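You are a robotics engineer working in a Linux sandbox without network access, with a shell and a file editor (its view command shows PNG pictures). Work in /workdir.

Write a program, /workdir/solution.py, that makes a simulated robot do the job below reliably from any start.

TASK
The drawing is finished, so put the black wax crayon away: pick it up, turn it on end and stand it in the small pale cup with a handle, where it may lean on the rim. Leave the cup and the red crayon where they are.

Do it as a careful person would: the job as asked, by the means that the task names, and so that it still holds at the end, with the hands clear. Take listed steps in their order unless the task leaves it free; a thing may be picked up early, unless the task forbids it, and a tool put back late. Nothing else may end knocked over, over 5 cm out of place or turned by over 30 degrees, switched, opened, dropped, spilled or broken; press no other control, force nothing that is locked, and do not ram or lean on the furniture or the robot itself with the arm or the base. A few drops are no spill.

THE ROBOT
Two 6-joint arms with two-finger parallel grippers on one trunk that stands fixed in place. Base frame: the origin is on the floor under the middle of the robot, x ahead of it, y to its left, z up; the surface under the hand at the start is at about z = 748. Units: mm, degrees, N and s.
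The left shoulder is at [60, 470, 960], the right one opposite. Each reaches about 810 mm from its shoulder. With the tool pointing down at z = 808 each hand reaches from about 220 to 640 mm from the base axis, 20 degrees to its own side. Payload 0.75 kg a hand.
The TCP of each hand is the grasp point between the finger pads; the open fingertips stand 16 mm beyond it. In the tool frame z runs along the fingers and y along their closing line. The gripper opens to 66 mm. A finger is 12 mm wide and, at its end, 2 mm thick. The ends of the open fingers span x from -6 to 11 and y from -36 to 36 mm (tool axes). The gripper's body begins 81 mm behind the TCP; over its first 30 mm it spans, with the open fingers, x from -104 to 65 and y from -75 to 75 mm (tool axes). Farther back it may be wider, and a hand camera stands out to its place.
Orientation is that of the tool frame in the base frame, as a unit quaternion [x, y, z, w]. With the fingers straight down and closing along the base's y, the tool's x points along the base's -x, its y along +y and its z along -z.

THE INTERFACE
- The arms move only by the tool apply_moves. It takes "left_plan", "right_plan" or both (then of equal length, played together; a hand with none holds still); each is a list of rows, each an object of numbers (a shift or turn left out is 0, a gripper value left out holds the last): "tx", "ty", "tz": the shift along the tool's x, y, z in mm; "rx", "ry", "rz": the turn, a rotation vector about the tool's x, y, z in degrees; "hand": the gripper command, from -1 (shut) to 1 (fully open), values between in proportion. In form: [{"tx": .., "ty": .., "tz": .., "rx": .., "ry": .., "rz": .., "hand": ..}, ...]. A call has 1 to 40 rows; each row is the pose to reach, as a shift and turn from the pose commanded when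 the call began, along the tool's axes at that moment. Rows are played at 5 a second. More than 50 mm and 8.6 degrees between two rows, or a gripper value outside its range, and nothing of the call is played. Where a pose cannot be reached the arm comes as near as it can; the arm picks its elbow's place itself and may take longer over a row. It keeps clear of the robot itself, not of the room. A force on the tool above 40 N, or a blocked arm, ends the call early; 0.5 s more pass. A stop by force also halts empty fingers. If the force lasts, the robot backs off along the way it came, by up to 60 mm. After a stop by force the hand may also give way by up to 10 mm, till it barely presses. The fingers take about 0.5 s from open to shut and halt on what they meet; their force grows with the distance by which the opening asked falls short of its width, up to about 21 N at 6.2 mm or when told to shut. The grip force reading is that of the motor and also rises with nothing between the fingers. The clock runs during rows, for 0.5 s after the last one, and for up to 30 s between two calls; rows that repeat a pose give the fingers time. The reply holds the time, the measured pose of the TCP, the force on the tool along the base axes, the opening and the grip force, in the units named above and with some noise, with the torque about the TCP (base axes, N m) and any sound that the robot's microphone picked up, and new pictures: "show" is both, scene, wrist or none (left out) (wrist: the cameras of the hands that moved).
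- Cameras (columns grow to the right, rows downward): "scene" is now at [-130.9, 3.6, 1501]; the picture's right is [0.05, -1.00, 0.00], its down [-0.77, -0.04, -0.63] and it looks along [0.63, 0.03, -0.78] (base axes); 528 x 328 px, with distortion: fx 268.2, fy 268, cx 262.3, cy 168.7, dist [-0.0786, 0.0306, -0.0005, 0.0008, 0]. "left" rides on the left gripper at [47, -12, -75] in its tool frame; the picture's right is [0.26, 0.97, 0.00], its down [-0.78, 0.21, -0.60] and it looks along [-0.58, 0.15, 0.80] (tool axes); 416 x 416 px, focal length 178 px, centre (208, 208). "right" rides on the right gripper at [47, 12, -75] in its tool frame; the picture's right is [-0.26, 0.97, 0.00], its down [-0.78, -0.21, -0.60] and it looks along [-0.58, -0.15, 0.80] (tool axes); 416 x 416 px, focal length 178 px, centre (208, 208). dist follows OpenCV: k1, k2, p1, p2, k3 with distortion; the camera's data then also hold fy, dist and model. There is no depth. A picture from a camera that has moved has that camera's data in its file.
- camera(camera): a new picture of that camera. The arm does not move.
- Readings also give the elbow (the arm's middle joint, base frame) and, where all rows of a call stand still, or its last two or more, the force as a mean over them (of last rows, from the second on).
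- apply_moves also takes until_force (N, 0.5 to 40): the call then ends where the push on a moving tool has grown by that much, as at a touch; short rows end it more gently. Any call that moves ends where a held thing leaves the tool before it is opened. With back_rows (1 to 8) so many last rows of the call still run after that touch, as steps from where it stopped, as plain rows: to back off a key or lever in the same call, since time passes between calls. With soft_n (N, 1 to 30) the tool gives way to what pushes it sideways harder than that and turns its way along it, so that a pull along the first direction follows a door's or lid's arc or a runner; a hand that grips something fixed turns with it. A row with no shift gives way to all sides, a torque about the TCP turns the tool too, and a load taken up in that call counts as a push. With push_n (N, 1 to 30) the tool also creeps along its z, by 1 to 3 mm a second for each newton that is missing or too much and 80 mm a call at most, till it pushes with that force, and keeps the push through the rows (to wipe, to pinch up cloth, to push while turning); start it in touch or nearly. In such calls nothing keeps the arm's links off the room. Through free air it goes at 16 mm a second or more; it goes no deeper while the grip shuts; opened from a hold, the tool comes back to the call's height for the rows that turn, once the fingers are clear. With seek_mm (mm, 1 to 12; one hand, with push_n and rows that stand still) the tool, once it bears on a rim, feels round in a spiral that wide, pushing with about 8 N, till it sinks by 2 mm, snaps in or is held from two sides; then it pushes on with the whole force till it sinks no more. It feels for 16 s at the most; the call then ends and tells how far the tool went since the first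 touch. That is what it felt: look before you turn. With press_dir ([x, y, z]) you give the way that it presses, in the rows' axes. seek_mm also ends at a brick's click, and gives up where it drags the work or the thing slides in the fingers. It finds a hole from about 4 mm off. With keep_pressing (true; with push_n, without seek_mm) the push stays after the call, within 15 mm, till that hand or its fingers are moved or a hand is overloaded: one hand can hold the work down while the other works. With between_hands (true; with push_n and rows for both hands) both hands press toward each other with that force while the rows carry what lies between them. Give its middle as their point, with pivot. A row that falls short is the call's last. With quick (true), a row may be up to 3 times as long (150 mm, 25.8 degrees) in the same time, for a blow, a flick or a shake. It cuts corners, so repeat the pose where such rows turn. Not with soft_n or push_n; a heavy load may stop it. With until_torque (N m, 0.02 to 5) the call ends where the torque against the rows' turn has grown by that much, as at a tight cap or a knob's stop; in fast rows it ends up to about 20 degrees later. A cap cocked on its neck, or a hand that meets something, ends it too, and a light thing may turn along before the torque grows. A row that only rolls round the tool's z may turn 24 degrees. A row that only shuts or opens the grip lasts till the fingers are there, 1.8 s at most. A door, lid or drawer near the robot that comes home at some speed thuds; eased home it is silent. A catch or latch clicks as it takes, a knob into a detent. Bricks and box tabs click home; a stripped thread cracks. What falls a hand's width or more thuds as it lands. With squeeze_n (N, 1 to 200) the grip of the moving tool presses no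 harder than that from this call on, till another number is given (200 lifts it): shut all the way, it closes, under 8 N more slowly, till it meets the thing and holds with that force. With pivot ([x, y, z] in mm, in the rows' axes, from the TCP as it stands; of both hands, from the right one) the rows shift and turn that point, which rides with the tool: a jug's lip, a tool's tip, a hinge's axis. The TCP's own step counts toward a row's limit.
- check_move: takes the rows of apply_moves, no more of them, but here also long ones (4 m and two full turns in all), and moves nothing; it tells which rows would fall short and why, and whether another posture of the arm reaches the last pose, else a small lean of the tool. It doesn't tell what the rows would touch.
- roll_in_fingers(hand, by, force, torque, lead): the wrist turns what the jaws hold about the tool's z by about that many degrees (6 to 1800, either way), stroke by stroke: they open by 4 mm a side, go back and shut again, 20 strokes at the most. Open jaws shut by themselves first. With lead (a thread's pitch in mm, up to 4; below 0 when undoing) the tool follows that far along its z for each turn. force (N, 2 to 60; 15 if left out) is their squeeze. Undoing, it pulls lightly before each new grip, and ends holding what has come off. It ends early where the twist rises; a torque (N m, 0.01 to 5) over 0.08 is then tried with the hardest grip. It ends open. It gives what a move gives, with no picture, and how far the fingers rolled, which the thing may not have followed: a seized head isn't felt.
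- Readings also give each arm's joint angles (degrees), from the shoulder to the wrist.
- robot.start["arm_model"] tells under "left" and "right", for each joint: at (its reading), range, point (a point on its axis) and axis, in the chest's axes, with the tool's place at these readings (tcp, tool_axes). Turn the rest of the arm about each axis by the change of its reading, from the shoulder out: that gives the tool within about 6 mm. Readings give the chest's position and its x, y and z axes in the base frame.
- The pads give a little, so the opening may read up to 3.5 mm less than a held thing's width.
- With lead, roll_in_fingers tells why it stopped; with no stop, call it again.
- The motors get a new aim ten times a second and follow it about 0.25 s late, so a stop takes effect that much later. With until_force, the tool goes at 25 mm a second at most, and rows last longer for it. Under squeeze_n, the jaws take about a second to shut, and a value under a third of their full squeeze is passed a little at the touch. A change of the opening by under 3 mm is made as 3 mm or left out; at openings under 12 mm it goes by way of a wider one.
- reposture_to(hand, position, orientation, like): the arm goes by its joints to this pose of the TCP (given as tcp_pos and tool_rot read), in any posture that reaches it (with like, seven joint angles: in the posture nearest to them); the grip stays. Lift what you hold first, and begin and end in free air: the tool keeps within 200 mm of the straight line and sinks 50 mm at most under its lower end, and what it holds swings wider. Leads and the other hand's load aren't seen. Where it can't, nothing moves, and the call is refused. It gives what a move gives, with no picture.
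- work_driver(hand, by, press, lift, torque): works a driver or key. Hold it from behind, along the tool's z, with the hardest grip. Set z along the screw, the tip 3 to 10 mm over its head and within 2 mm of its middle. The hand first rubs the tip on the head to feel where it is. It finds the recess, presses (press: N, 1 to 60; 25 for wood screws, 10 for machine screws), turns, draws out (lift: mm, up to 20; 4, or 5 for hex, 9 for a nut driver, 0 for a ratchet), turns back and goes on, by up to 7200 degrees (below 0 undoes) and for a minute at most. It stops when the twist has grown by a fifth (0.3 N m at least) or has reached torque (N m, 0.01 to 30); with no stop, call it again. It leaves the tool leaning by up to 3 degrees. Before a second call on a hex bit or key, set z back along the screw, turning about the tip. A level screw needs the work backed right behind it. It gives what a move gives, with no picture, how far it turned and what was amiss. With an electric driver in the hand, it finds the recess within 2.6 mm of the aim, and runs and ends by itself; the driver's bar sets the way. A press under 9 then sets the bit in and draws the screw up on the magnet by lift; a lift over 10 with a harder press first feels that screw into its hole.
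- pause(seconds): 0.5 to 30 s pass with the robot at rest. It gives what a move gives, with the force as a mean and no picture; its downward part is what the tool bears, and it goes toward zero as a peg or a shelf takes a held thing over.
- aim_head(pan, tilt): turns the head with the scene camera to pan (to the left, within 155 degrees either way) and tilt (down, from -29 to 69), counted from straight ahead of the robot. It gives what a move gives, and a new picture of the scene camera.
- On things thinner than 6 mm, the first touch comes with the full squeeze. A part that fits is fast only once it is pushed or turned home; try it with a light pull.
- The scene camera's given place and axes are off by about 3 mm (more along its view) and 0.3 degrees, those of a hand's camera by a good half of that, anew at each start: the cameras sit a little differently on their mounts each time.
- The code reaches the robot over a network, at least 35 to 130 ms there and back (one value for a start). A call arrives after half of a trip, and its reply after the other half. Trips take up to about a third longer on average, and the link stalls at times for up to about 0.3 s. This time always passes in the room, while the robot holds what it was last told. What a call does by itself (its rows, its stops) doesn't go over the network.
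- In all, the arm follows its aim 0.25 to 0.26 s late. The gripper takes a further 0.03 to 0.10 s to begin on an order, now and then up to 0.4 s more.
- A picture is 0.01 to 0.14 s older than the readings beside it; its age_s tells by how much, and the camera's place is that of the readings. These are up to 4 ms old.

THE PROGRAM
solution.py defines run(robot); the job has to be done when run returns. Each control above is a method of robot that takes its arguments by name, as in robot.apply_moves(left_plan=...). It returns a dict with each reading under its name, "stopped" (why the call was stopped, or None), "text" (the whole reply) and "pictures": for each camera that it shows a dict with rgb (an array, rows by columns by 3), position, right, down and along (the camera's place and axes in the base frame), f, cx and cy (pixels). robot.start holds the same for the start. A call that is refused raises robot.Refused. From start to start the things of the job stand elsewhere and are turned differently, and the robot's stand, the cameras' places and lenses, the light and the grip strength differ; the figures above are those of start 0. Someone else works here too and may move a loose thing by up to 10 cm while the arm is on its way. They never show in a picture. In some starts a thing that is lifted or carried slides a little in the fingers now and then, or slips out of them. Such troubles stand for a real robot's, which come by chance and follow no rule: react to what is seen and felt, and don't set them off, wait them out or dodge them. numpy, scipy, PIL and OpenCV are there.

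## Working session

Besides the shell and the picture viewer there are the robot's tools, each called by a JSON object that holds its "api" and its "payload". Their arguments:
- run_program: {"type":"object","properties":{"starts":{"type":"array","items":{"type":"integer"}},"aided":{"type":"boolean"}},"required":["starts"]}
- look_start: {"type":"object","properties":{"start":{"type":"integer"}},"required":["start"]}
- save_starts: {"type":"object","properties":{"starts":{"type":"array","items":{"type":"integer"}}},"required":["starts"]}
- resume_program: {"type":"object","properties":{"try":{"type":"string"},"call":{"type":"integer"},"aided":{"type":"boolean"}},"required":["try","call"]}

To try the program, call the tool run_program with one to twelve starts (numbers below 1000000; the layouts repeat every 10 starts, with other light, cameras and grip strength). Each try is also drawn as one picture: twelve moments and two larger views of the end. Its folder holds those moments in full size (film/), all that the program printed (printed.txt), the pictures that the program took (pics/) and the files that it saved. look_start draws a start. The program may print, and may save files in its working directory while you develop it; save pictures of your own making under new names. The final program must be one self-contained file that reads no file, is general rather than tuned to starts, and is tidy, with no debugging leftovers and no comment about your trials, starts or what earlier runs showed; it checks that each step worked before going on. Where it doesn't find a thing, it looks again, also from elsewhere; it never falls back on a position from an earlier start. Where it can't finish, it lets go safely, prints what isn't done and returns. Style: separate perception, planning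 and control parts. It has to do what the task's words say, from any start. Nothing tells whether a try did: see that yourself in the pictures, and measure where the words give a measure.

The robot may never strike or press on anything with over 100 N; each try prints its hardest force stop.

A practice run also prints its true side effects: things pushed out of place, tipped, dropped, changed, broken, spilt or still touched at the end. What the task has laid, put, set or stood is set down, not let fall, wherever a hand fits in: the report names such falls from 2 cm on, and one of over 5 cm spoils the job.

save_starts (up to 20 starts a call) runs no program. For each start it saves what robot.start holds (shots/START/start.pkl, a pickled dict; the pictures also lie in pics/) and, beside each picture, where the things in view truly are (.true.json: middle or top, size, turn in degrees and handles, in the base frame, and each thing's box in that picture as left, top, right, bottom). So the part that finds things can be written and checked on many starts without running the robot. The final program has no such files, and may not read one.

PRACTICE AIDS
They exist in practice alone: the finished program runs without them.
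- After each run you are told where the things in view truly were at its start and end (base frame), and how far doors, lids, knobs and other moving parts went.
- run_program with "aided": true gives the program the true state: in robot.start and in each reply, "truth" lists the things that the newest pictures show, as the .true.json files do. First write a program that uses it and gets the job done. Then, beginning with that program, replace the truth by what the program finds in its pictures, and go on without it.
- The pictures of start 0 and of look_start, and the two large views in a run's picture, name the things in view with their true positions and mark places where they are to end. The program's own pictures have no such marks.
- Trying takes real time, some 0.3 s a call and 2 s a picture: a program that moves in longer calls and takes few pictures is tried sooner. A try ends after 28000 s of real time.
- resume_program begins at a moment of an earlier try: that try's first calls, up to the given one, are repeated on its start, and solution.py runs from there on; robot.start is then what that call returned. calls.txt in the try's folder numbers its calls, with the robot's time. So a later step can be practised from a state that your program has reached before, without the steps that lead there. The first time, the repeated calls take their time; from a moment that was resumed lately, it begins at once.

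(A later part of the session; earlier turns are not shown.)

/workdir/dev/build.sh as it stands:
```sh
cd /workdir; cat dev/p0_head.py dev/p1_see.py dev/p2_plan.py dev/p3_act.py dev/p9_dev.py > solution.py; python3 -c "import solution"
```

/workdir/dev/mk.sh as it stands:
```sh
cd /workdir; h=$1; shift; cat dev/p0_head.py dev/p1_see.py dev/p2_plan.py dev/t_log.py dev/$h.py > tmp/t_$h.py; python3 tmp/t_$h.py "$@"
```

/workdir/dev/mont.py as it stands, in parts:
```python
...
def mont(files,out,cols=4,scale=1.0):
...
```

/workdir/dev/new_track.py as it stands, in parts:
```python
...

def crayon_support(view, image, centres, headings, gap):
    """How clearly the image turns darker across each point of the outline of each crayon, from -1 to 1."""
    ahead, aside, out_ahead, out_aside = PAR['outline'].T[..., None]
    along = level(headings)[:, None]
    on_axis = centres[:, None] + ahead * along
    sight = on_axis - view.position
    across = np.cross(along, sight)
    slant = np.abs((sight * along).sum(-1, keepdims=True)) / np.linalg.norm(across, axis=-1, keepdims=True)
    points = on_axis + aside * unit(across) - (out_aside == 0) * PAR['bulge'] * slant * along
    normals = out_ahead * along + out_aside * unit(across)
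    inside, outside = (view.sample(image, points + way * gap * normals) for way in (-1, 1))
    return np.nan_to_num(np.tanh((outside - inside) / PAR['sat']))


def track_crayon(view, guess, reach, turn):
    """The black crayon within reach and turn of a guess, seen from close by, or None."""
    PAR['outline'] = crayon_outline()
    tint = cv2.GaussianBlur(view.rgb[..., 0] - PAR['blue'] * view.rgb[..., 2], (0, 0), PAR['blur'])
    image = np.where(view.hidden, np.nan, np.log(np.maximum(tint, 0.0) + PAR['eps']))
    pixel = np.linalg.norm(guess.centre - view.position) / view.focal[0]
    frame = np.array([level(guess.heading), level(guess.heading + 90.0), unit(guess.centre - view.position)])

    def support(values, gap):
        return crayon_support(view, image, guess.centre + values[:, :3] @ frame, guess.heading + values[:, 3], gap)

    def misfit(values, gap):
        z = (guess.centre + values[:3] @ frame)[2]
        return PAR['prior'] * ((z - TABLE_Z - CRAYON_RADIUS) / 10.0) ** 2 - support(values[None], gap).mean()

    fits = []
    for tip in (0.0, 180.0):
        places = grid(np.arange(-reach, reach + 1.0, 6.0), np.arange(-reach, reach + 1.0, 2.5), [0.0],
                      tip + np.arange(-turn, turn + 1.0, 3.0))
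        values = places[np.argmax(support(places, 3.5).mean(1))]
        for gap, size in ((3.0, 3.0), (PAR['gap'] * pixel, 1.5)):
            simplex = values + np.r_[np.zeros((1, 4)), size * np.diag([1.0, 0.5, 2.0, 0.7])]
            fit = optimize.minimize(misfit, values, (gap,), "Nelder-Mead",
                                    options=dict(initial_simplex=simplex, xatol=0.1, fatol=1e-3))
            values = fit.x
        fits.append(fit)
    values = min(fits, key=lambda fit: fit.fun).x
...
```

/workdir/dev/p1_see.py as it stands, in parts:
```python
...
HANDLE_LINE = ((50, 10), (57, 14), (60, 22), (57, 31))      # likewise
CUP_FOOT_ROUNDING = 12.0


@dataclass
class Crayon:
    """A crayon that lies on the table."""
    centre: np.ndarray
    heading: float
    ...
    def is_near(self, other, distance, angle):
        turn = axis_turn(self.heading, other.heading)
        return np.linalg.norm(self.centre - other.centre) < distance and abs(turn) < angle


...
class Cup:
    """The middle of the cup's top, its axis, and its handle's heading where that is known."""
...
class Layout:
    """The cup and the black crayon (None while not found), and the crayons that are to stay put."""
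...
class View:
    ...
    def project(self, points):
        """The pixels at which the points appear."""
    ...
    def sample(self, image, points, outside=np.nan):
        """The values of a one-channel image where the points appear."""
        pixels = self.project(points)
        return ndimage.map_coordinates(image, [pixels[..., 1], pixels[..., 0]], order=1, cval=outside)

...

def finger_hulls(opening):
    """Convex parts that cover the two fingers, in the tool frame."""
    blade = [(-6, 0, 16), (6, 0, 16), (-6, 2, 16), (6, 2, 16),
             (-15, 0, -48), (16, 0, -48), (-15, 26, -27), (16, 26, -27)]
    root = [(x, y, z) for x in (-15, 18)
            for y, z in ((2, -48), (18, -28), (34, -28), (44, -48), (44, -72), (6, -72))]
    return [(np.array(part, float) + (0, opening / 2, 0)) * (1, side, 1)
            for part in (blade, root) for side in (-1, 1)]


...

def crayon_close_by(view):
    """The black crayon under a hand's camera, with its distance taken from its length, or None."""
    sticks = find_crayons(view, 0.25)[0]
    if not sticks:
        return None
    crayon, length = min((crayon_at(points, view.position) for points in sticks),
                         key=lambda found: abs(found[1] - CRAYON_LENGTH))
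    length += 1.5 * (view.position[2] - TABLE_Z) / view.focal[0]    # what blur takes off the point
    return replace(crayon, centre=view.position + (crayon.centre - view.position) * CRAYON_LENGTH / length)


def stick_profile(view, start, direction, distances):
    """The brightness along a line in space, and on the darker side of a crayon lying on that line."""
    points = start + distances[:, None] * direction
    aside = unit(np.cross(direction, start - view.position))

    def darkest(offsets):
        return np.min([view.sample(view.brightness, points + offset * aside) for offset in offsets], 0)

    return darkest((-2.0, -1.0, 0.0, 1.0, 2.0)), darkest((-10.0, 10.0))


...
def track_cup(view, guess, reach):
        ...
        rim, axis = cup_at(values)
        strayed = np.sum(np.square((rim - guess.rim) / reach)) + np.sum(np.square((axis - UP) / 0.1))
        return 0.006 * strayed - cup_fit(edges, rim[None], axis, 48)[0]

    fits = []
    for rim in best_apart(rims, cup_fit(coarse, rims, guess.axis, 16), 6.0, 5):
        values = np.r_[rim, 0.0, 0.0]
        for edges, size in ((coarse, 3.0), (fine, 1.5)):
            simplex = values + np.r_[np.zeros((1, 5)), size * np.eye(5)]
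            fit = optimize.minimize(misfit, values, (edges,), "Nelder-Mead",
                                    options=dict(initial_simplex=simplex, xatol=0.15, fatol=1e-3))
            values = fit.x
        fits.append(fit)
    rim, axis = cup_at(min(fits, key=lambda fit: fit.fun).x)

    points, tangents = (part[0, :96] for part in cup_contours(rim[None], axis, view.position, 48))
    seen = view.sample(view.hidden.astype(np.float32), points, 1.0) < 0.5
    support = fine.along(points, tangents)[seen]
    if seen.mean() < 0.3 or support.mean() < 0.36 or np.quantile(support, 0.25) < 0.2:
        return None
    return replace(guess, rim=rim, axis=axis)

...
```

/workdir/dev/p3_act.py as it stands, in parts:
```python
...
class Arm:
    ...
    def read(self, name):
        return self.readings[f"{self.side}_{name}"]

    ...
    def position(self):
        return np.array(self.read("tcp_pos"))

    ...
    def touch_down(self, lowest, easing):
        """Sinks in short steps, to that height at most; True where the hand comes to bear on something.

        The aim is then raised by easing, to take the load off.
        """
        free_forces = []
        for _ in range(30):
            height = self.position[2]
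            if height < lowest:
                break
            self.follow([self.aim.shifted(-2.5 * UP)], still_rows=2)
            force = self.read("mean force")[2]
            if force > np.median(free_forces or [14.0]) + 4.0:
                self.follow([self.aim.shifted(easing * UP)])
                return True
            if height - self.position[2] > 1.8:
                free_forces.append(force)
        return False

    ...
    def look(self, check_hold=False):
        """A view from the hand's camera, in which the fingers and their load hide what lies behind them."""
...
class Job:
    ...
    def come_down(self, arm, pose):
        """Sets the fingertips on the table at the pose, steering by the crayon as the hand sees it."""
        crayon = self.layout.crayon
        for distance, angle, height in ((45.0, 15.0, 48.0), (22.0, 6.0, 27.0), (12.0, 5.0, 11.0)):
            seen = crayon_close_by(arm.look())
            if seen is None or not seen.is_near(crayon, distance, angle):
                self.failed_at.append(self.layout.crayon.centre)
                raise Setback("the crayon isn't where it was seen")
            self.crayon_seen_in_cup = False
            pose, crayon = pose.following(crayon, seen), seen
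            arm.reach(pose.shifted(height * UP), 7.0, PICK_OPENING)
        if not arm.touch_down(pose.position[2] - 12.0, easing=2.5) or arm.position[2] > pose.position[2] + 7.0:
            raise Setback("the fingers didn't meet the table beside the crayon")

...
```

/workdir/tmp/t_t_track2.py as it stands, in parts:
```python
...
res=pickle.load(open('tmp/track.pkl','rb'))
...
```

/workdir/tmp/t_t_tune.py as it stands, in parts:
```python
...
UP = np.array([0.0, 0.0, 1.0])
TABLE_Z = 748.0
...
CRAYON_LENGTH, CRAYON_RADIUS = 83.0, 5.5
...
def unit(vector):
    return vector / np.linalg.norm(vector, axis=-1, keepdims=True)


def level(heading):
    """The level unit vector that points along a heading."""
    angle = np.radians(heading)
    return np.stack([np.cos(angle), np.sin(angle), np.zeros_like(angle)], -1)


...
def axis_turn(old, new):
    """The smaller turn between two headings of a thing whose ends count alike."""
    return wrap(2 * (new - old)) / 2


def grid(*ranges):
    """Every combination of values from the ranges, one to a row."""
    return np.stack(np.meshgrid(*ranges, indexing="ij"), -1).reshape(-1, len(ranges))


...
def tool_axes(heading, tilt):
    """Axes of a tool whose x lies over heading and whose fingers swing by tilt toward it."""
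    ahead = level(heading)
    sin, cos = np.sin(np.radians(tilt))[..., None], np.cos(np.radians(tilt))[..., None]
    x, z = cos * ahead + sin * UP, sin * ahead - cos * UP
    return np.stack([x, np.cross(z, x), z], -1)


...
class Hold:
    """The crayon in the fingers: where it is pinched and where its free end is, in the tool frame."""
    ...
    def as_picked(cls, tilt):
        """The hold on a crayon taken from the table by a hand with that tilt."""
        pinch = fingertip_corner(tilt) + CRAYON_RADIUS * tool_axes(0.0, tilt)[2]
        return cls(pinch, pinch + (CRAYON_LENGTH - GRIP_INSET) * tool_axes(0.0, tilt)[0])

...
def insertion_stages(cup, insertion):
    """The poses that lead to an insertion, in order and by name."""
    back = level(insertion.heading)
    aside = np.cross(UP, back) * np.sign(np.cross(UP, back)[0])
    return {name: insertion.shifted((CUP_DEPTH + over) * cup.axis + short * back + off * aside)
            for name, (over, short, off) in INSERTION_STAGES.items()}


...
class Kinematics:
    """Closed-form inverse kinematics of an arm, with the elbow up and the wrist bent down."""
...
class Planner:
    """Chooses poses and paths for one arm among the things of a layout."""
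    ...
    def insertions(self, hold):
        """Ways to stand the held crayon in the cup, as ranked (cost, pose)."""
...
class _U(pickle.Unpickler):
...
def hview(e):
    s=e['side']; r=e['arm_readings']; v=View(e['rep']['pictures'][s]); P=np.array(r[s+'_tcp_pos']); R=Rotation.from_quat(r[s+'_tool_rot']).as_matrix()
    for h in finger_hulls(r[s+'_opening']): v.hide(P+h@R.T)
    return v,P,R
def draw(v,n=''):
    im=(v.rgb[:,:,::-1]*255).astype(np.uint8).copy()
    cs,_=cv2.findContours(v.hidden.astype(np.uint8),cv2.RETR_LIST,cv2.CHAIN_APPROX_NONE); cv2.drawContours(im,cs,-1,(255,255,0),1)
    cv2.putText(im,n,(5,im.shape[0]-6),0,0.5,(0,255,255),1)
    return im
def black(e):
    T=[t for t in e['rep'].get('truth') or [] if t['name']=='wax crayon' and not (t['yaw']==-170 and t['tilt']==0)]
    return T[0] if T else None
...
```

```bash
cd /workdir; sed -n 8,60p runs/024_start120/trace.txt | cut -c1-330
```

```text
8 camera look<come_down<fetch right None cr [298.2 -22.3 753.5] 167 ([301.0, -27.0, 753.0], 77.0, 0) ([415.0, 116.0, 755.0], 92.0, None)
9 apply_moves reach<come_down<fetch right 14.8 4 [327.6 -36.6 793.5] F [5.3 6.  3.8] o 40.0
10 camera look<come_down<fetch right None cr [302.8 -32.  732.5] -15 ([301.0, -27.0, 753.0], 77.0, 0) ([415.0, 116.0, 755.0], 92.0, None)
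11 apply_moves reach<come_down<fetch right 16.0 2 [328.1 -36.2 783.2] F [2.5 1.9 4.3] o 40.0
12 camera look<come_down<fetch right None cr [301.6 -29.5 743.7] -15 ([301.0, -27.0, 753.0], 77.0, 0) ([415.0, 116.0, 755.0], 92.0, None)
13 apply_moves reach<come_down<fetch right 17.1 2 [326.6 -36.4 765.7] F [3.4 3.8 5.7] o 40.0
14 apply_moves touch_down<come_down<fetch right 18.3 3 [326.3 -36.6 762.3] F [1.6 0.6 5.2] o 40.0
15 apply_moves touch_down<come_down<fetch right 19.5 3 [326.5 -36.5 762. ] F [3.9 2.5 8.2] o 40.0
16 apply_moves touch_down<come_down<fetch right 20.7 3 [326.5 -36.4 762. ] F [-0.9 -1.6 10.7] o 40.3
17 apply_moves touch_down<come_down<fetch right 21.7 2 [326.6 -36.4 762. ] F [-0.3 -0.4  8.7] o 40.3
18 apply_moves park right 23.3 5 [320.7 -43.2 840.8] F [-1.7 -2.9 -8.7] o 40.0
19 check_move can_follow<travel<travel<park right None every row is in reach
20 apply_moves travel<travel<park right 27.2 15 [ 320.5 -430.   997.4] F [13.9  3.2  1.6] o 40.0
21 aim_head survey None 28.3 ([301.0, -27.0, 753.0], 77.0, 0) ([415.0, 116.0, 755.0], 92.0, None)
22 check_move can_follow<travel<travel<fetch right None every row is in reach
23 apply_moves travel<travel<fetch right 33.6 16 [361.2 -38.1 858.8] F [-21.1 -21.1  -0.8] o 66.1
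24 camera look<come_down<fetch right None cr [298.1 -22.3 753.5] 167 ([301.0, -27.0, 753.0], 77.0, 0) ([415.0, 116.0, 755.0], 92.0, None)
25 apply_moves reach<come_down<fetch right 35.2 4 [330.1 -36.1 789.8] F [4.8 4.5 3.9] o 40.0
26 camera look<come_down<fetch right None cr [300.9 -32.2 727.5] -15 ([301.0, -27.0, 753.0], 77.0, 0) ([415.0, 116.0, 755.0], 92.0, None)
27 apply_moves reach<come_down<fetch right 36.3 2 [329.2 -36.2 781.5] F [3.7 3.8 4.5] o 40.0
28 camera look<come_down<fetch right None cr [300.9 -29.4 742.6] -15 ([301.0, -27.0, 753.0], 77.0, 0) ([415.0, 116.0, 755.0], 92.0, None)
29 apply_moves reach<come_down<fetch right 37.5 2 [327.7 -37.8 762.7] F [-1.6 -2.7  4.9] o 40.0
30 apply_moves touch_down<come_down<fetch right 38.7 3 [327.5 -38.  761. ] F [-7.2 -9.6  7.4] o 40.3
31 apply_moves touch_down<come_down<fetch right 39.9 3 [327.5 -37.9 761. ] F [ -8.9 -12.4  10.4] o 40.6
32 apply_moves touch_down<come_down<fetch right 41.1 3 [327.7 -37.7 760.9] F [-16.9 -19.9  14.9] o 40.9
33 apply_moves touch_down<come_down<fetch right 42.3 3 [327.8 -37.5 760.9] F [-12.5 -15.3  16.9] o 41.2
34 apply_moves touch_down<come_down<fetch right 43.5 3 [327.7 -37.5 760.9] F [-13.4 -18.2  20.6] o 41.4
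35 apply_moves touch_down<come_down<fetch right 44.5 2 [327.7 -37.6 760.9] F [-13.2 -15.2  16.3] o 41.4
36 apply_moves grip<pick_up<fetch right 45.3 4 [327.7 -39.6 760.5] F [ 0.4  1.1 -1. ] o 18.2 stops so far: 1, the hardest at 40 N stopped in row 1 (right hand): the force on the tool passed its limit at 40 N (the readings are from after the stop); the commanded pose is now the measured one
37 apply_moves park right 46.9 5 [324.4 -44.8 843.6] F [-2.8 -2.8 -8. ] o 18.8 stops so far: 1, the hardest at 40 N
38 check_move can_follow<travel<travel<park right None every row is in reach
39 apply_moves travel<travel<park right 50.8 15 [ 321.3 -431.7  999.1] F [13.1  2.7  4.4] o 18.8 stops so far: 1, the hardest at 40 N
40 aim_head survey None 51.9 ([295.0, -44.0, 754.0], -105.0, 100) ([415.0, 116.0, 755.0], 92.0, None)
41 check_move can_follow<travel<travel<fetch right None every row is in reach
42 apply_moves travel<travel<fetch right 56.9 15 [331.1 -53.3 862.2] F [-13.  -18.   -0.2] o 65.5 stops so far: 1, the hardest at 40 N
43 camera look<come_down<fetch right None cr [292.8 -39.5 753.5] 166 ([295.0, -44.0, 754.0], -105.0, 100) ([415.0, 116.0, 755.0], 92.0, None)
44 apply_moves reach<come_down<fetch right 58.5 4 [327.1 -50.7 800. ] F [2.8 3.6 4.8] o 39.5 stops so far: 1, the hardest at 40 N
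45 apply_moves reach<come_down<fetch right 59.5 2 [321.7 -57.5 788.5] F [4.7 6.7 2.3] o 39.5 stops so far: 1, the hardest at 40 N
46 camera look<come_down<fetch right None cr [300.6 -49.  733.3] -17 ([295.0, -44.0, 754.0], -105.0, 100) ([415.0, 116.0, 755.0], 92.0, None)
47 apply_moves reach<come_down<fetch right 60.6 2 [321.2 -56.1 783.7] F [-10.9 -15.5   3.7] o 39.5 stops so far: 1, the hardest at 40 N
48 camera look<come_down<fetch right None cr [297.  -45.2 744.7] -17 ([295.0, -44.0, 754.0], -105.0, 100) ([415.0, 116.0, 755.0], 92.0, None)
49 apply_moves reach<come_down<fetch right 61.7 2 [321.4 -51.6 768. ] F [-7.2 -9.9  5.1] o 39.5 stops so far: 1, the hardest at 40 N
50 apply_moves touch_down<come_down<fetch right 62.9 3 [321.1 -51.5 765.5] F [ -8.9 -12.3   4.8] o 39.5 stops so far: 1, the hardest at 40 N
51 apply_moves touch_down<come_down<fetch right 64.1 3 [322.1 -50.4 764.1] F [-3.5 -5.3  4.6] o 39.5 stops so far: 1, the hardest at 40 N
52 apply_moves touch_down<come_down<fetch right 65.3 3 [322.2 -50.1 762.8] F [-3.6 -6.2  8.2] o 39.8 stops so far: 1, the hardest at 40 N
53 apply_moves touch_down<come_down<fetch right 66.5 3 [322.3 -50.  762.8] F [-5.7 -9.  11.7] o 40.0 stops so far: 1, the hardest at 40 N
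54 apply_moves touch_down<come_down<fetch right 67.5 2 [322.3 -49.9 762.8] F [-1.6 -3.   9.8] o 40.3 stops so far: 1, the hardest at 40 N
55 apply_moves grip<pick_up<pick_up<fetch right 69.1 4 [322.3 -51.5 762.4] F [-0.1 -3.8  9.4] o 9.5 stops so far: 1, the hardest at 40 N
56 apply_moves pick_up<pick_up<fetch right 70.7 5 [332.5 -60.2 851.9] F [-1.5 -2.1 -8.1] o 9.5 stops so far: 1, the hardest at 40 N
57 camera look<pick_up<pick_up<fetch right None ([305.0, -53.0, 844.0], -98.0, 103) ([415.0, 116.0, 755.0], 92.0, None)
58 check_move can_follow<travel<travel<deliver<deliver right None every row is in reach
59 apply_moves travel<travel<deliver<deliver right 75.3 18 [374.1  46.3 901.2] F [2.2 7.1 1.2] o 9.5 stops so far: 1, the hardest at 40 N
60 camera look<steer_into_cup<steer_into_cup<deliver<deliver right None ([388.0, 42.0, 871.0], -128.0, 89) ([415.0, 116.0, 755.0], 92.0, None)
```

```bash
cd /workdir; cat > dev/t_free.py <<'E'
F={'come':[], 'stand':[]}; N={'come':[], 'stand':[]}
for d in sorted(glob.glob('runs/0[12]*')):
    try: log=_U(open(d+'/log.pkl','rb')).load()
    except Exception: continue
    n=0
    for a,e,nx in zip(log,log[1:],log[2:]):
        if 'touch_down' in e.get('tag','') and e['call']=='apply_moves':
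            s=e['side']; k='come' if 'come_down' in e['tag'] else 'stand'
            sink=e['arm_readings'][s+'_tcp_pos'][2]-e['rep'][s+'_tcp_pos'][2]
            f=e['rep'].get(s+'_mean force')
            if f is not None and sink>1.8: F[k].append(f[2]); n+=1
            if 'touch_down' not in nx['tag']: N[k].append(n); n=0
for k in F: print(k,len(F[k]),np.quantile(F[k],[0,.01,.1,.5,.9,.99,1]),np.bincount(N[k]))
E
sh dev/mk.sh t_free
```

```text
come 411 [4.2 4.4 4.9 5.5 6.8 8.  8.9] [ 4 10 39 48 30  8  2  1]
stand 641 [4.  4.6 4.9 5.6 6.9 7.8 9.4] [ 0  0  3  1  4 18 20 21  5  7  2  5  1  3  0  2]
```

```bash
cd /workdir; sed -n 1,36p runs/024_start122/trace.txt | cut -c1-250 | grep -v touch_down; ls runs/024_start122 | head; python3 - <<'E'
import json,glob
for s in range(10):
    f=glob.glob(f'shots/{s}/pics/*scene.true.json') or glob.glob(f'shots/{s}/*scene*.true.json')
    d=json.load(open(f[0])); 
    d=d if isinstance(d,list) else d.get('things',d)
    print(s,[(t['name'],t.get('centre',t.get('top'))) for t in d])
E
```

```text
1 check_move can_follow<travel<travel<park left None every row is in reach
2 apply_moves travel<travel<park left 1.9 5 [323.3 431.5 998.9] F [12.  -2.6  1. ] o 66.0
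3 check_move can_follow<travel<travel<park right None every row is in reach
4 apply_moves travel<travel<park right 4.4 8 [ 322.1 -431.8  998.2] F [13.3 -0.1  1.3] o 66.0
5 aim_head survey None 5.6 ([457.0, 60.0, 753.0], -11.0, 0) ([387.0, 352.0, 755.0], -103.0, None)
6 check_move can_follow<travel<travel<fetch left None every row is in reach
7 apply_moves travel<travel<fetch left 11.8 19 [462.6 108.6 839.4] F [ 18.7 -12.4  -3.9] o 66.0
8 camera look<come_down<fetch left None cr [454.2  55.8 753.5] 79 ([457.0, 60.0, 753.0], -11.0, 0) ([387.0, 352.0, 755.0], -103.0, None)
9 apply_moves reach<come_down<fetch left 13.2 3 [463.6  86.4 832.9] F [-13.6  12.    2.3] o 40.0
10 apply_moves reach<come_down<fetch left 14.2 2 [464.   82.  819.6] F [-0.8  2.6  4.8] o 40.0
11 camera look<come_down<fetch left None cr [455.8  57.8 756.5] 77 ([457.0, 60.0, 753.0], -11.0, 0) ([387.0, 352.0, 755.0], -103.0, None)
12 apply_moves reach<come_down<fetch left 15.3 2 [462.4  82.8 794.2] F [ 1.9 -1.4  4.3] o 40.0
13 camera look<come_down<fetch left None cr [457.2  59.3 754.9] 77 ([457.0, 60.0, 753.0], -11.0, 0) ([387.0, 352.0, 755.0], -103.0, None)
14 apply_moves reach<come_down<fetch left 16.5 2 [464.4  86.3 778.6] F [ 3.7 -2.9  4.9] o 40.0
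22 apply_moves grip<pick_up<pick_up<fetch left 26.4 4 [463.   86.2 767.3] F [-0.5  0.2  9.5] o 9.7
23 apply_moves pick_up<pick_up<fetch left 28.0 5 [464.4 115.9 849.3] F [ 0.  -1.6 -8.6] o 9.7
24 camera look<pick_up<pick_up<fetch left None ([457.0, 89.0, 835.0], -12.0, 3) ([387.0, 352.0, 755.0], -103.0, None)
25 check_move can_follow<travel<travel<deliver<deliver left None every row is in reach
26 apply_moves travel<travel<deliver<deliver left 33.0 18 [444.8 266.6 915. ] F [13.1 -8.9 -0.5] o 9.5
27 apply_moves travel<travel<deliver<deliver left 37.2 18 [420.1 420.7 904.1] F [-10.3  -2.8   3.9] o 9.5
28 apply_moves slip<steer_into_cup<deliver<deliver left 38.4 3 [420.7 421.4 903.9] F [-4.7 -1.9  4.1] o 19.4 heard: thud
29 apply_moves slip<steer_into_cup<deliver<deliver left 39.8 3 [421.  421.6 903.4] F [-10.3  -5.    2.8] o 0.0
30 camera look<steer_into_cup<steer_into_cup<deliver<deliver left None ([412.0, 484.0, 6.0], 5.0, 13) ([387.0, 352.0, 755.0], -103.0, None)
31 apply_moves reach<go_to<settle_at<steer_into_cup<steer_into_cup<deliver<deliver left 42.2 3 [396.6 386.  898.8] F [12.8  5.9 -5.9] o 0.0
32 check_move can_follow<travel<travel<park left None every row is in reach
33 apply_moves travel<travel<park left 47.1 20 [ 318.1  432.8 1000.7] F [-9.4  2.4 -5.7] o 0.0
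34 aim_head survey None 48.2 ([387.0, 352.0, 755.0], -103.0, None)
35 aim_head survey None 50.0 ([387.0, 352.0, 755.0], -103.0, None)
36 aim_head survey None 51.6 ([387.0, 352.0, 755.0], -103.0, None)
calls.txt
film
film.png
log.pkl
pics
printed.txt
solution.py
trace.txt
0 [('wax crayon', [301.0, -27.0, 753.0]), ('espresso cup', [415.0, 116.0, 755.0]), ('espresso cup', [414.0, 133.0, 777.0]), ('wax crayon', [340.0, -318.0, 753.0])]
1 [('wax crayon', [376.0, -103.0, 753.0]), ('espresso cup', [248.0, 45.0, 755.0]), ('espresso cup', [239.0, 30.0, 777.0]), ('wax crayon', [343.0, -301.0, 753.0])]
2 [('wax crayon', [457.0, 59.0, 753.0]), ('espresso cup', [387.0, 352.0, 755.0]), ('espresso cup', [383.0, 335.0, 777.0])]
3 [('wax crayon', [307.0, -81.0, 753.0]), ('espresso cup', [458.0, -12.0, 755.0]), ('espresso cup', [466.0, -27.0, 777.0]), ('wax crayon', [471.0, -251.0, 753.0]), ('cut glass vase', [770.0, -55.0, 866.0])]
4 [('wax crayon', [330.0, -246.0, 753.0]), ('espresso cup', [277.0, 10.0, 755.0]), ('espresso cup', [262.0, 1.0, 777.0]), ('wax crayon', [340.0, -328.0, 753.0])]
5 [('wax crayon', [270.0, 131.0, 753.0]), ('espresso cup', [376.0, 91.0, 755.0]), ('espresso cup', [392.0, 98.0, 777.0]), ('wax crayon', [340.0, -92.0, 753.0]), ('cut glass vase', [770.0, -55.0, 866.0])]
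6 [('wax crayon', [269.0, -49.0, 753.0]), ('espresso cup', [403.0, 84.0, 755.0]), ('wax crayon', [390.0, -165.0, 753.0]), ('espresso cup', [419.0, 91.0, 777.0])]
7 [('wax crayon', [384.0, -207.0, 753.0]), ('espresso cup', [286.0, 110.0, 755.0]), ('espresso cup', [271.0, 120.0, 777.0]), ('wax crayon', [340.0, -293.0, 753.0])]
8 [('wax crayon', [375.0, 50.0, 753.0]), ('espresso cup', [356.0, 210.0, 755.0]), ('wax crayon', [340.0, -52.0, 753.0]), ('espresso cup', [372.0, 205.0, 777.0])]
9 [('wax crayon', [306.0, -14.0, 753.0]), ('espresso cup', [328.0, 117.0, 755.0]), ('espresso cup', [327.0, 100.0, 777.0]), ('wax crayon', [309.0, -301.0, 753.0])]
```

```bash
cd /workdir; python3 - <<'E'
import cv2,glob,numpy as np
ims=[cv2.imread(glob.glob(f'shots/{s}/pics/*scene.png')[0]) for s in (0,2,4,5,7,8)]
cv2.imwrite('tmp/m.png',np.concatenate([np.concatenate(ims[:3],1),np.concatenate(ims[3:],1)],0))
E
```

```text
(no output)
```

View /workdir/tmp/m.png

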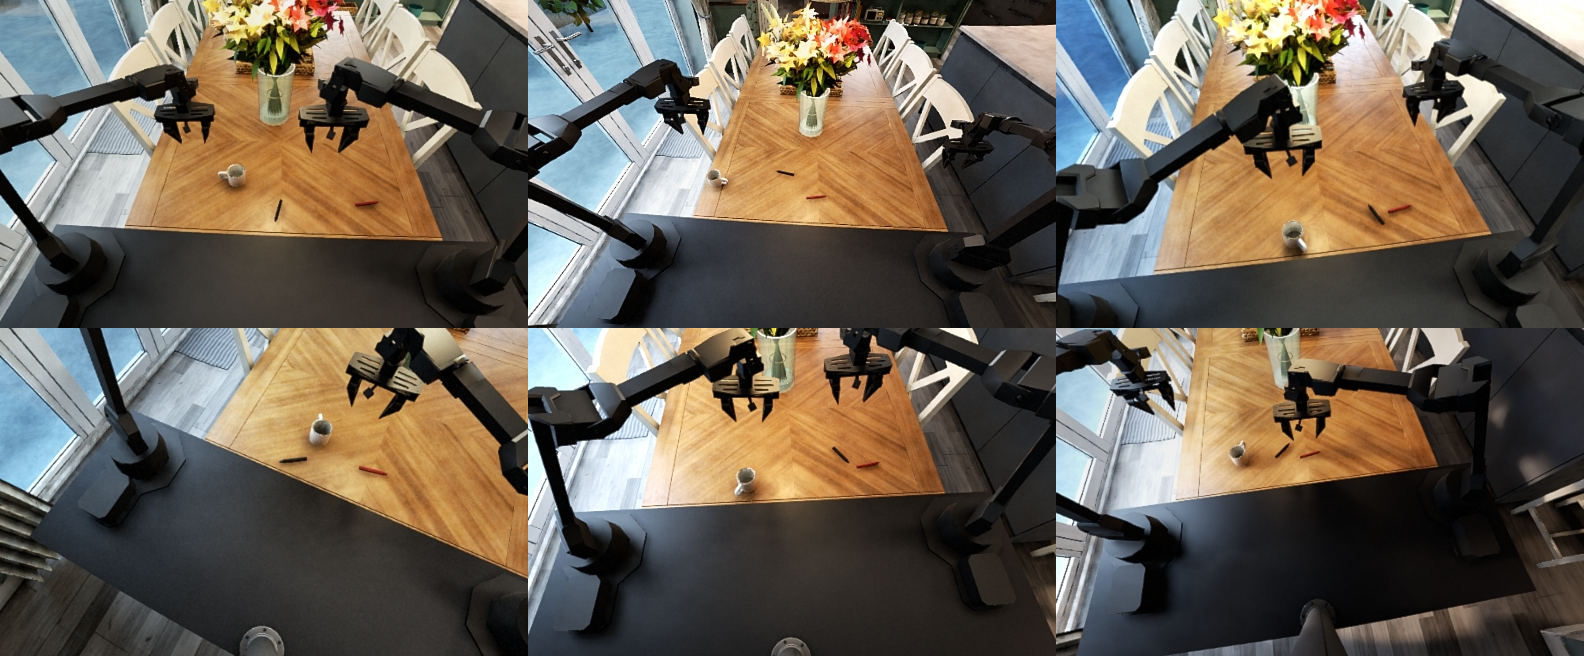

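```bash
cd /workdir; python3 - <<'E'
s=open('dev/p1_see.py').read()
old=s[s.index('def crayon_close_by(view):'):s.index('def stick_profile(')]
new='''def crayon_support(view, image, centres, headings, gap):
    """How clearly the image turns darker across the outline of each crayon, from -1 to 1."""
    ahead, aside, out_ahead, out_aside = CRAYON_OUTLINE.T[..., None]
    along = level(headings)[:, None]
    on_axis = centres[:, None] + ahead * along
    sight = on_axis - view.position
    across = np.cross(along, sight)
    slant = np.abs((sight * along).sum(-1, keepdims=True)) / np.linalg.norm(across, axis=-1, keepdims=True)
    end_face = 4.0 * slant * (out_aside == 0)       # seen at a slant, it adds to the length
    points = on_axis + aside * unit(across) - end_face * along
    normals = out_ahead * along + out_aside * unit(across)
    inside, outside = (view.sample(image, points + way * gap * normals) for way in (-1, 1))
    return np.nan_to_num(np.tanh(outside - inside)).mean(1)


def track_crayon(view, guess, reach, turn):
    """The black crayon within that reach and turn of a guess, seen from close by, or None."""
    tint = cv2.GaussianBlur(view.rgb[..., 0] - 0.6 * view.rgb[..., 2], (0, 0), 0.7)     # low on its sheen, too
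    image = np.where(view.hidden, np.nan, np.log(np.maximum(tint, 0.0) + 0.03))
    sight = guess.centre - view.position
    frame = np.array([level(guess.heading), level(guess.heading + 90.0), unit(sight)])

    def placed(values):
        return guess.centre + values[..., :3] @ frame, guess.heading + values[..., 3]

    def misfit(values, gap):
        centres, headings = placed(values[None])
        off_table = (centres[0, 2] - TABLE_Z - CRAYON_RADIUS) / 10.0
        return 0.03 * off_table ** 2 - crayon_support(view, image, centres, headings, gap)[0]

    fits = []
    for way in (0.0, 180.0):
        tries = grid(np.arange(-reach, reach + 1.0, 6.0), np.arange(-reach, reach + 1.0, 2.5), [0.0],
                     way + np.arange(-turn, turn + 1.0, 3.0))
        values = tries[np.argmax(crayon_support(view, image, *placed(tries), 3.5))]
        for gap, size in ((3.0, 3.0), (1.2 * np.linalg.norm(sight) / view.focal[0], 1.5)):
            fit = polish(misfit, values, size * np.array([1.0, 0.5, 2.0, 0.7]), gap)
            values = fit.x
        fits.append(fit)
    values = min(fits, key=lambda fit: fit.fun).x
    crayon = Crayon(*placed(values))
    clear = crayon_support(view, image, *placed(values[None]), 2.5)[0] > 0.6
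    return crayon if clear and crayon.is_near(guess, reach, turn) else None


'''
s=s.replace(old,new)
s=s.replace('''CUP_FOOT_ROUNDING = 12.0
''','''CUP_FOOT_ROUNDING = 12.0
CRAYON_OUTLINE = np.array(      # flanks, point and blunt end: along and across the crayon, then the outward normal
    [(ahead, 4.5 * side, 0.0, side) for side in (-1, 1) for ahead in np.linspace(-39.0, 27.0, 12)]
    + [(41.5 - 3.0 * back, (0.5 + back) * side, 0.32, 0.95 * side)
       for side in (-1, 1) for back in (0.8, 1.6, 2.4, 3.2)]
    + [(-41.5, across, -1.0, 0.0) for across in (-2.4, -0.8, 0.8, 2.4)])
''')
s=s.replace('''def finger_hulls(opening):''','''def polish(misfit, values, steps, *arguments):
    """The result of a search for the least misfit near the values, begun with those steps."""
    simplex = values + np.r_[[0.0 * steps], np.diag(steps)]
    return optimize.minimize(misfit, values, arguments, "Nelder-Mead",
                             options=dict(initial_simplex=simplex, xatol=0.15, fatol=1e-3))


def finger_hulls(opening):''')
old=s[s.index("            simplex = values + np.r_[np.zeros((1, 5))"):s.index("            values = fit.x\n        fits.append(fit)\n    rim, axis")]
s=s.replace(old,"            fit = polish(misfit, values, np.full(5, size), edges)\n")
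open('dev/p1_see.py','w').write(s)

s=open('dev/p3_act.py').read()
s=s.replace('''        for distance, angle, height in ((45.0, 15.0, 48.0), (22.0, 6.0, 27.0), (12.0, 5.0, 11.0)):
            seen = crayon_close_by(arm.look())
            if seen is None or not seen.is_near(crayon, distance, angle):
''','''        for reach, turn, height in ((45.0, 15.0, 48.0), (22.0, 6.0, 27.0), (12.0, 6.0, 13.0)):
            seen = track_crayon(arm.look(), crayon, reach, turn)
            if seen is None:
''')
s=s.replace("free_forces or [14.0]","free_forces or [9.0]").replace("pose.position[2] + 7.0:","pose.position[2] + 8.0:")
open('dev/p3_act.py','w').write(s)
E
cat > dev/t_track.py <<'E'
D=pickle.load(open('tmp/close.pkl','rb')); res=[]; t0=time.time(); prev=None; ims=[]
for d in D:
    e=d['e']; v,P,R=hview(e); t=black(e)
    g=Crayon(np.array(d['guess'][:3]),d['guess'][3])
    if d['k']>0 and prev is not None: g=prev
    reach,turn=((45,15),(22,6),(12,6))[min(d['k'],2)]
    c=prev=track_crayon(v,g,reach,turn)
    ok=c is not None and t is not None and np.linalg.norm(c.centre[:2]-t['centre'][:2])<22 and abs(axis_turn(c.heading,t['yaw']+90))<12
    there=t is not None and g.is_near(Crayon(np.array(t['centre']),t['yaw']+90),reach+10,turn+5)
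    if not ok and (there or c is not None):
        print(d['name'],d['k'],'guess',g,'got',c,'true',t and (t['centre'],t['yaw']+90))
        im=draw(v,d['name'])
        for x,col in ((g,(0,0,255)),(c,(0,255,0))):
            if x: a,b=(tuple(v.project(p).round().astype(int).tolist()) for p in x.ends); cv2.line(im,a,b,col,1)
        ims.append(im)
    res.append(dict(name=d['name'],k=d['k'],c=c and (c.centre,c.heading),t=t,touch=d['touch']))
print(time.time()-t0)
if ims: mont(ims[:12],'tmp/m.png',4)
for k in range(3):
    E=[]
    for r in res:
        if r['k']==k and r['touch'] is not None and r['c'] is not None:
            P,aim,_=r['touch']; z=P[2]+(tool_axes(0.,aim[4])@Hold.as_picked(aim[4]).pinch)[2]
            E.append(r['c'][0][2]-z)
    E=np.array(E); print(k,len(E),'mean',E.mean(0),'sd',E.std(0),'min',np.sort(E)[:3],'max',E.max(0))
E
cat > dev/t_edge.py <<'E'
st=pickle.load(open('shots/2/start.pkl','rb'))
lay=Layout(Cup(np.array([387,352,806.]),UP,-103.),None,[])
for side in ('left','right'):
    p=Planner(Kinematics(st['arm_model'][side],np.array(st['chest position'])),lay)
    for c,pose in p.insertions(Hold.as_picked(28.)): print(side,round(c,1),round(pose.heading),round(pose.tilt),insertion_stages(lay.cup,pose)['afar'].position)
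E
sh dev/mk.sh t_edge & sh dev/mk.sh t_track; wait
```

```text
left 0.0 90 -54 [421.8 427.7 901.1]
left 0.0 100 -54 [408.1 432.6 901.1]
left 0.0 110 -54 [393.8 435.  901.1]
left 0.0 210 -54 [339.2 283.8 901.1]
left 0.1 200 -54 [328.1 293.1 901.1]
left 0.1 120 -54 [379.3 434.9 901.1]
left 0.7 90 -50 [421.8 426.3 901.1]
left 0.7 100 -50 [408.4 431.2 901.1]
left 0.7 110 -50 [394.3 433.7 901.1]
left 0.7 120 -50 [380.  433.8 901.1]
left 0.7 200 -50 [329.4 293.6 901.1]
left 0.7 210 -50 [340.4 284.5 901.1]
left 0.7 130 -50 [365.9 431.3 901.1]
left 0.7 190 -50 [320.1 304.5 901.1]
left 1.0 220 -54 [351.8 276.5 901.1]
left 1.2 220 -50 [352.8 277.4 901.1]
left 2.0 90 -45 [421.8 424.8 900.5]
left 2.0 100 -45 [408.6 429.7 900.5]
left 2.0 110 -45 [394.8 432.3 900.5]
left 2.0 120 -45 [380.7 432.4 900.5]
left 2.0 130 -45 [366.9 430.1 900.5]
left 2.0 190 -45 [321.6 304.7 900.5]
left 2.0 200 -45 [330.8 294.1 900.5]
left 2.0 210 -45 [341.7 285.2 900.5]
left 2.0 220 -45 [354.  278.4 900.5]
left 2.3 130 -54 [365.  432.3 901.1]
left 2.3 190 -54 [318.8 304.2 901.1]
left 2.8 140 -45 [353.6 425.5 900.5]
left 2.8 180 -45 [314.4 316.8 900.5]
left 3.7 230 -45 [367.3 273.8 900.5]
left 3.9 140 -50 [352.4 426.4 901.1]
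left 3.9 180 -50 [312.9 316.8 901.1]
left 4.0 90 -40 [421.8 423.6 899.4]
left 4.0 100 -40 [408.8 428.6 899.4]
left 4.0 110 -40 [395.2 431.2 899.4]
left 4.0 120 -40 [381.3 431.4 899.4]
left 4.0 130 -40 [367.6 429.2 899.4]
left 4.0 190 -40 [322.8 304.9 899.4]
left 4.0 200 -40 [331.9 294.5 899.4]
left 4.0 210 -40 [342.7 285.8 899.4]
left 4.0 220 -40 [354.9 279.1 899.4]
left 4.2 230 -40 [368.1 274.7 899.4]
left 4.3 280 -45 [434.3 286.6 900.5]
left 4.5 270 -40 [422.2 280.6 899.4]
left 4.6 230 -50 [366.3 272.6 901.1]
left 4.6 240 -40 [381.8 272.6 899.4]
left 4.6 270 -45 [422.2 279.4 900.5]
left 4.8 240 -45 [381.2 271.5 900.5]
left 5.1 250 -40 [395.6 272.9 899.4]
left 5.3 260 -40 [409.3 275.6 899.4]
left 5.3 230 -54 [365.4 271.5 901.1]
left 5.5 280 -40 [434.1 287.8 899.4]
left 5.9 280 -50 [434.5 285.1 901.1]
left 6.0 250 -45 [395.2 271.7 900.5]
left 6.4 270 -50 [422.2 277.9 901.1]
left 6.6 260 -45 [409.  274.4 900.5]
left 6.6 180 -40 [315.6 316.8 899.4]
left 6.6 140 -40 [354.5 424.7 899.4]
left 6.6 240 -50 [380.4 270.2 901.1]
left 7.7 270 -54 [422.2 276.5 901.1]
left 8.0 240 -54 [379.7 269.  901.1]
left 8.1 280 -54 [434.8 283.8 901.1]
left 8.4 140 -54 [351.4 427.3 901.1]
left 8.4 180 -54 [311.5 316.8 901.1]
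left 8.8 250 -50 [394.7 270.3 901.1]
left 9.8 260 -50 [408.8 272.9 901.1]
left 10.9 250 -54 [394.3 269.  901.1]
left 11.0 150 -45 [341.4 418.5 900.5]
left 12.3 260 -54 [408.6 271.5 901.1]
left 13.7 150 -50 [340.  419.3 901.1]
left 13.7 170 -50 [319.9 399.2 901.1]
left 18.3 80 -45 [433.9 417.6 900.5]
left 18.6 80 -40 [433.7 416.5 899.4]
left 18.6 80 -50 [434.2 419.1 901.1]
left 19.2 80 -54 [434.4 420.5 901.1]
013/43:10 1 guess Crayon(centre=array([301.1, -87.8, 753.6]), heading=np.float64(340.1411779548619)) got Crayon(centre=array([299.6, -83. , 756.8]), heading=np.float64(339.0428776852575)) true ([274.0, -60.0, 754.0], -22.0)
024/123:93 0 guess Crayon(centre=array([ 189.2, -111.4,  753.5]), heading=169.0) got Crayon(centre=array([205. , -76.9, 756.9]), heading=np.float64(347.2472890322494)) true ([219.0, -94.0, 754.0], 168.0)
024/123:304 0 guess Crayon(centre=array([ 190.7, -111.8,  753.5]), heading=169.0) got Crayon(centre=array([197.2, -75.7, 757.2]), heading=np.float64(168.18640341431964)) true ([219.0, -94.0, 754.0], 168.0)
201.5640308856964
0 142 mean -2.025281907949487 sd 2.2717212964085634 min [-9.3 -8.4 -7.9] max 3.8701578118320867
1 142 mean -1.0690062719348663 sd 2.240327427875922 min [-8.4 -7.  -6.1] max 3.414869914692872
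2 142 mean -0.44808024977562727 sd 2.385158634089817 min [-7.9 -6.6 -6. ] max 4.916139161921137
```

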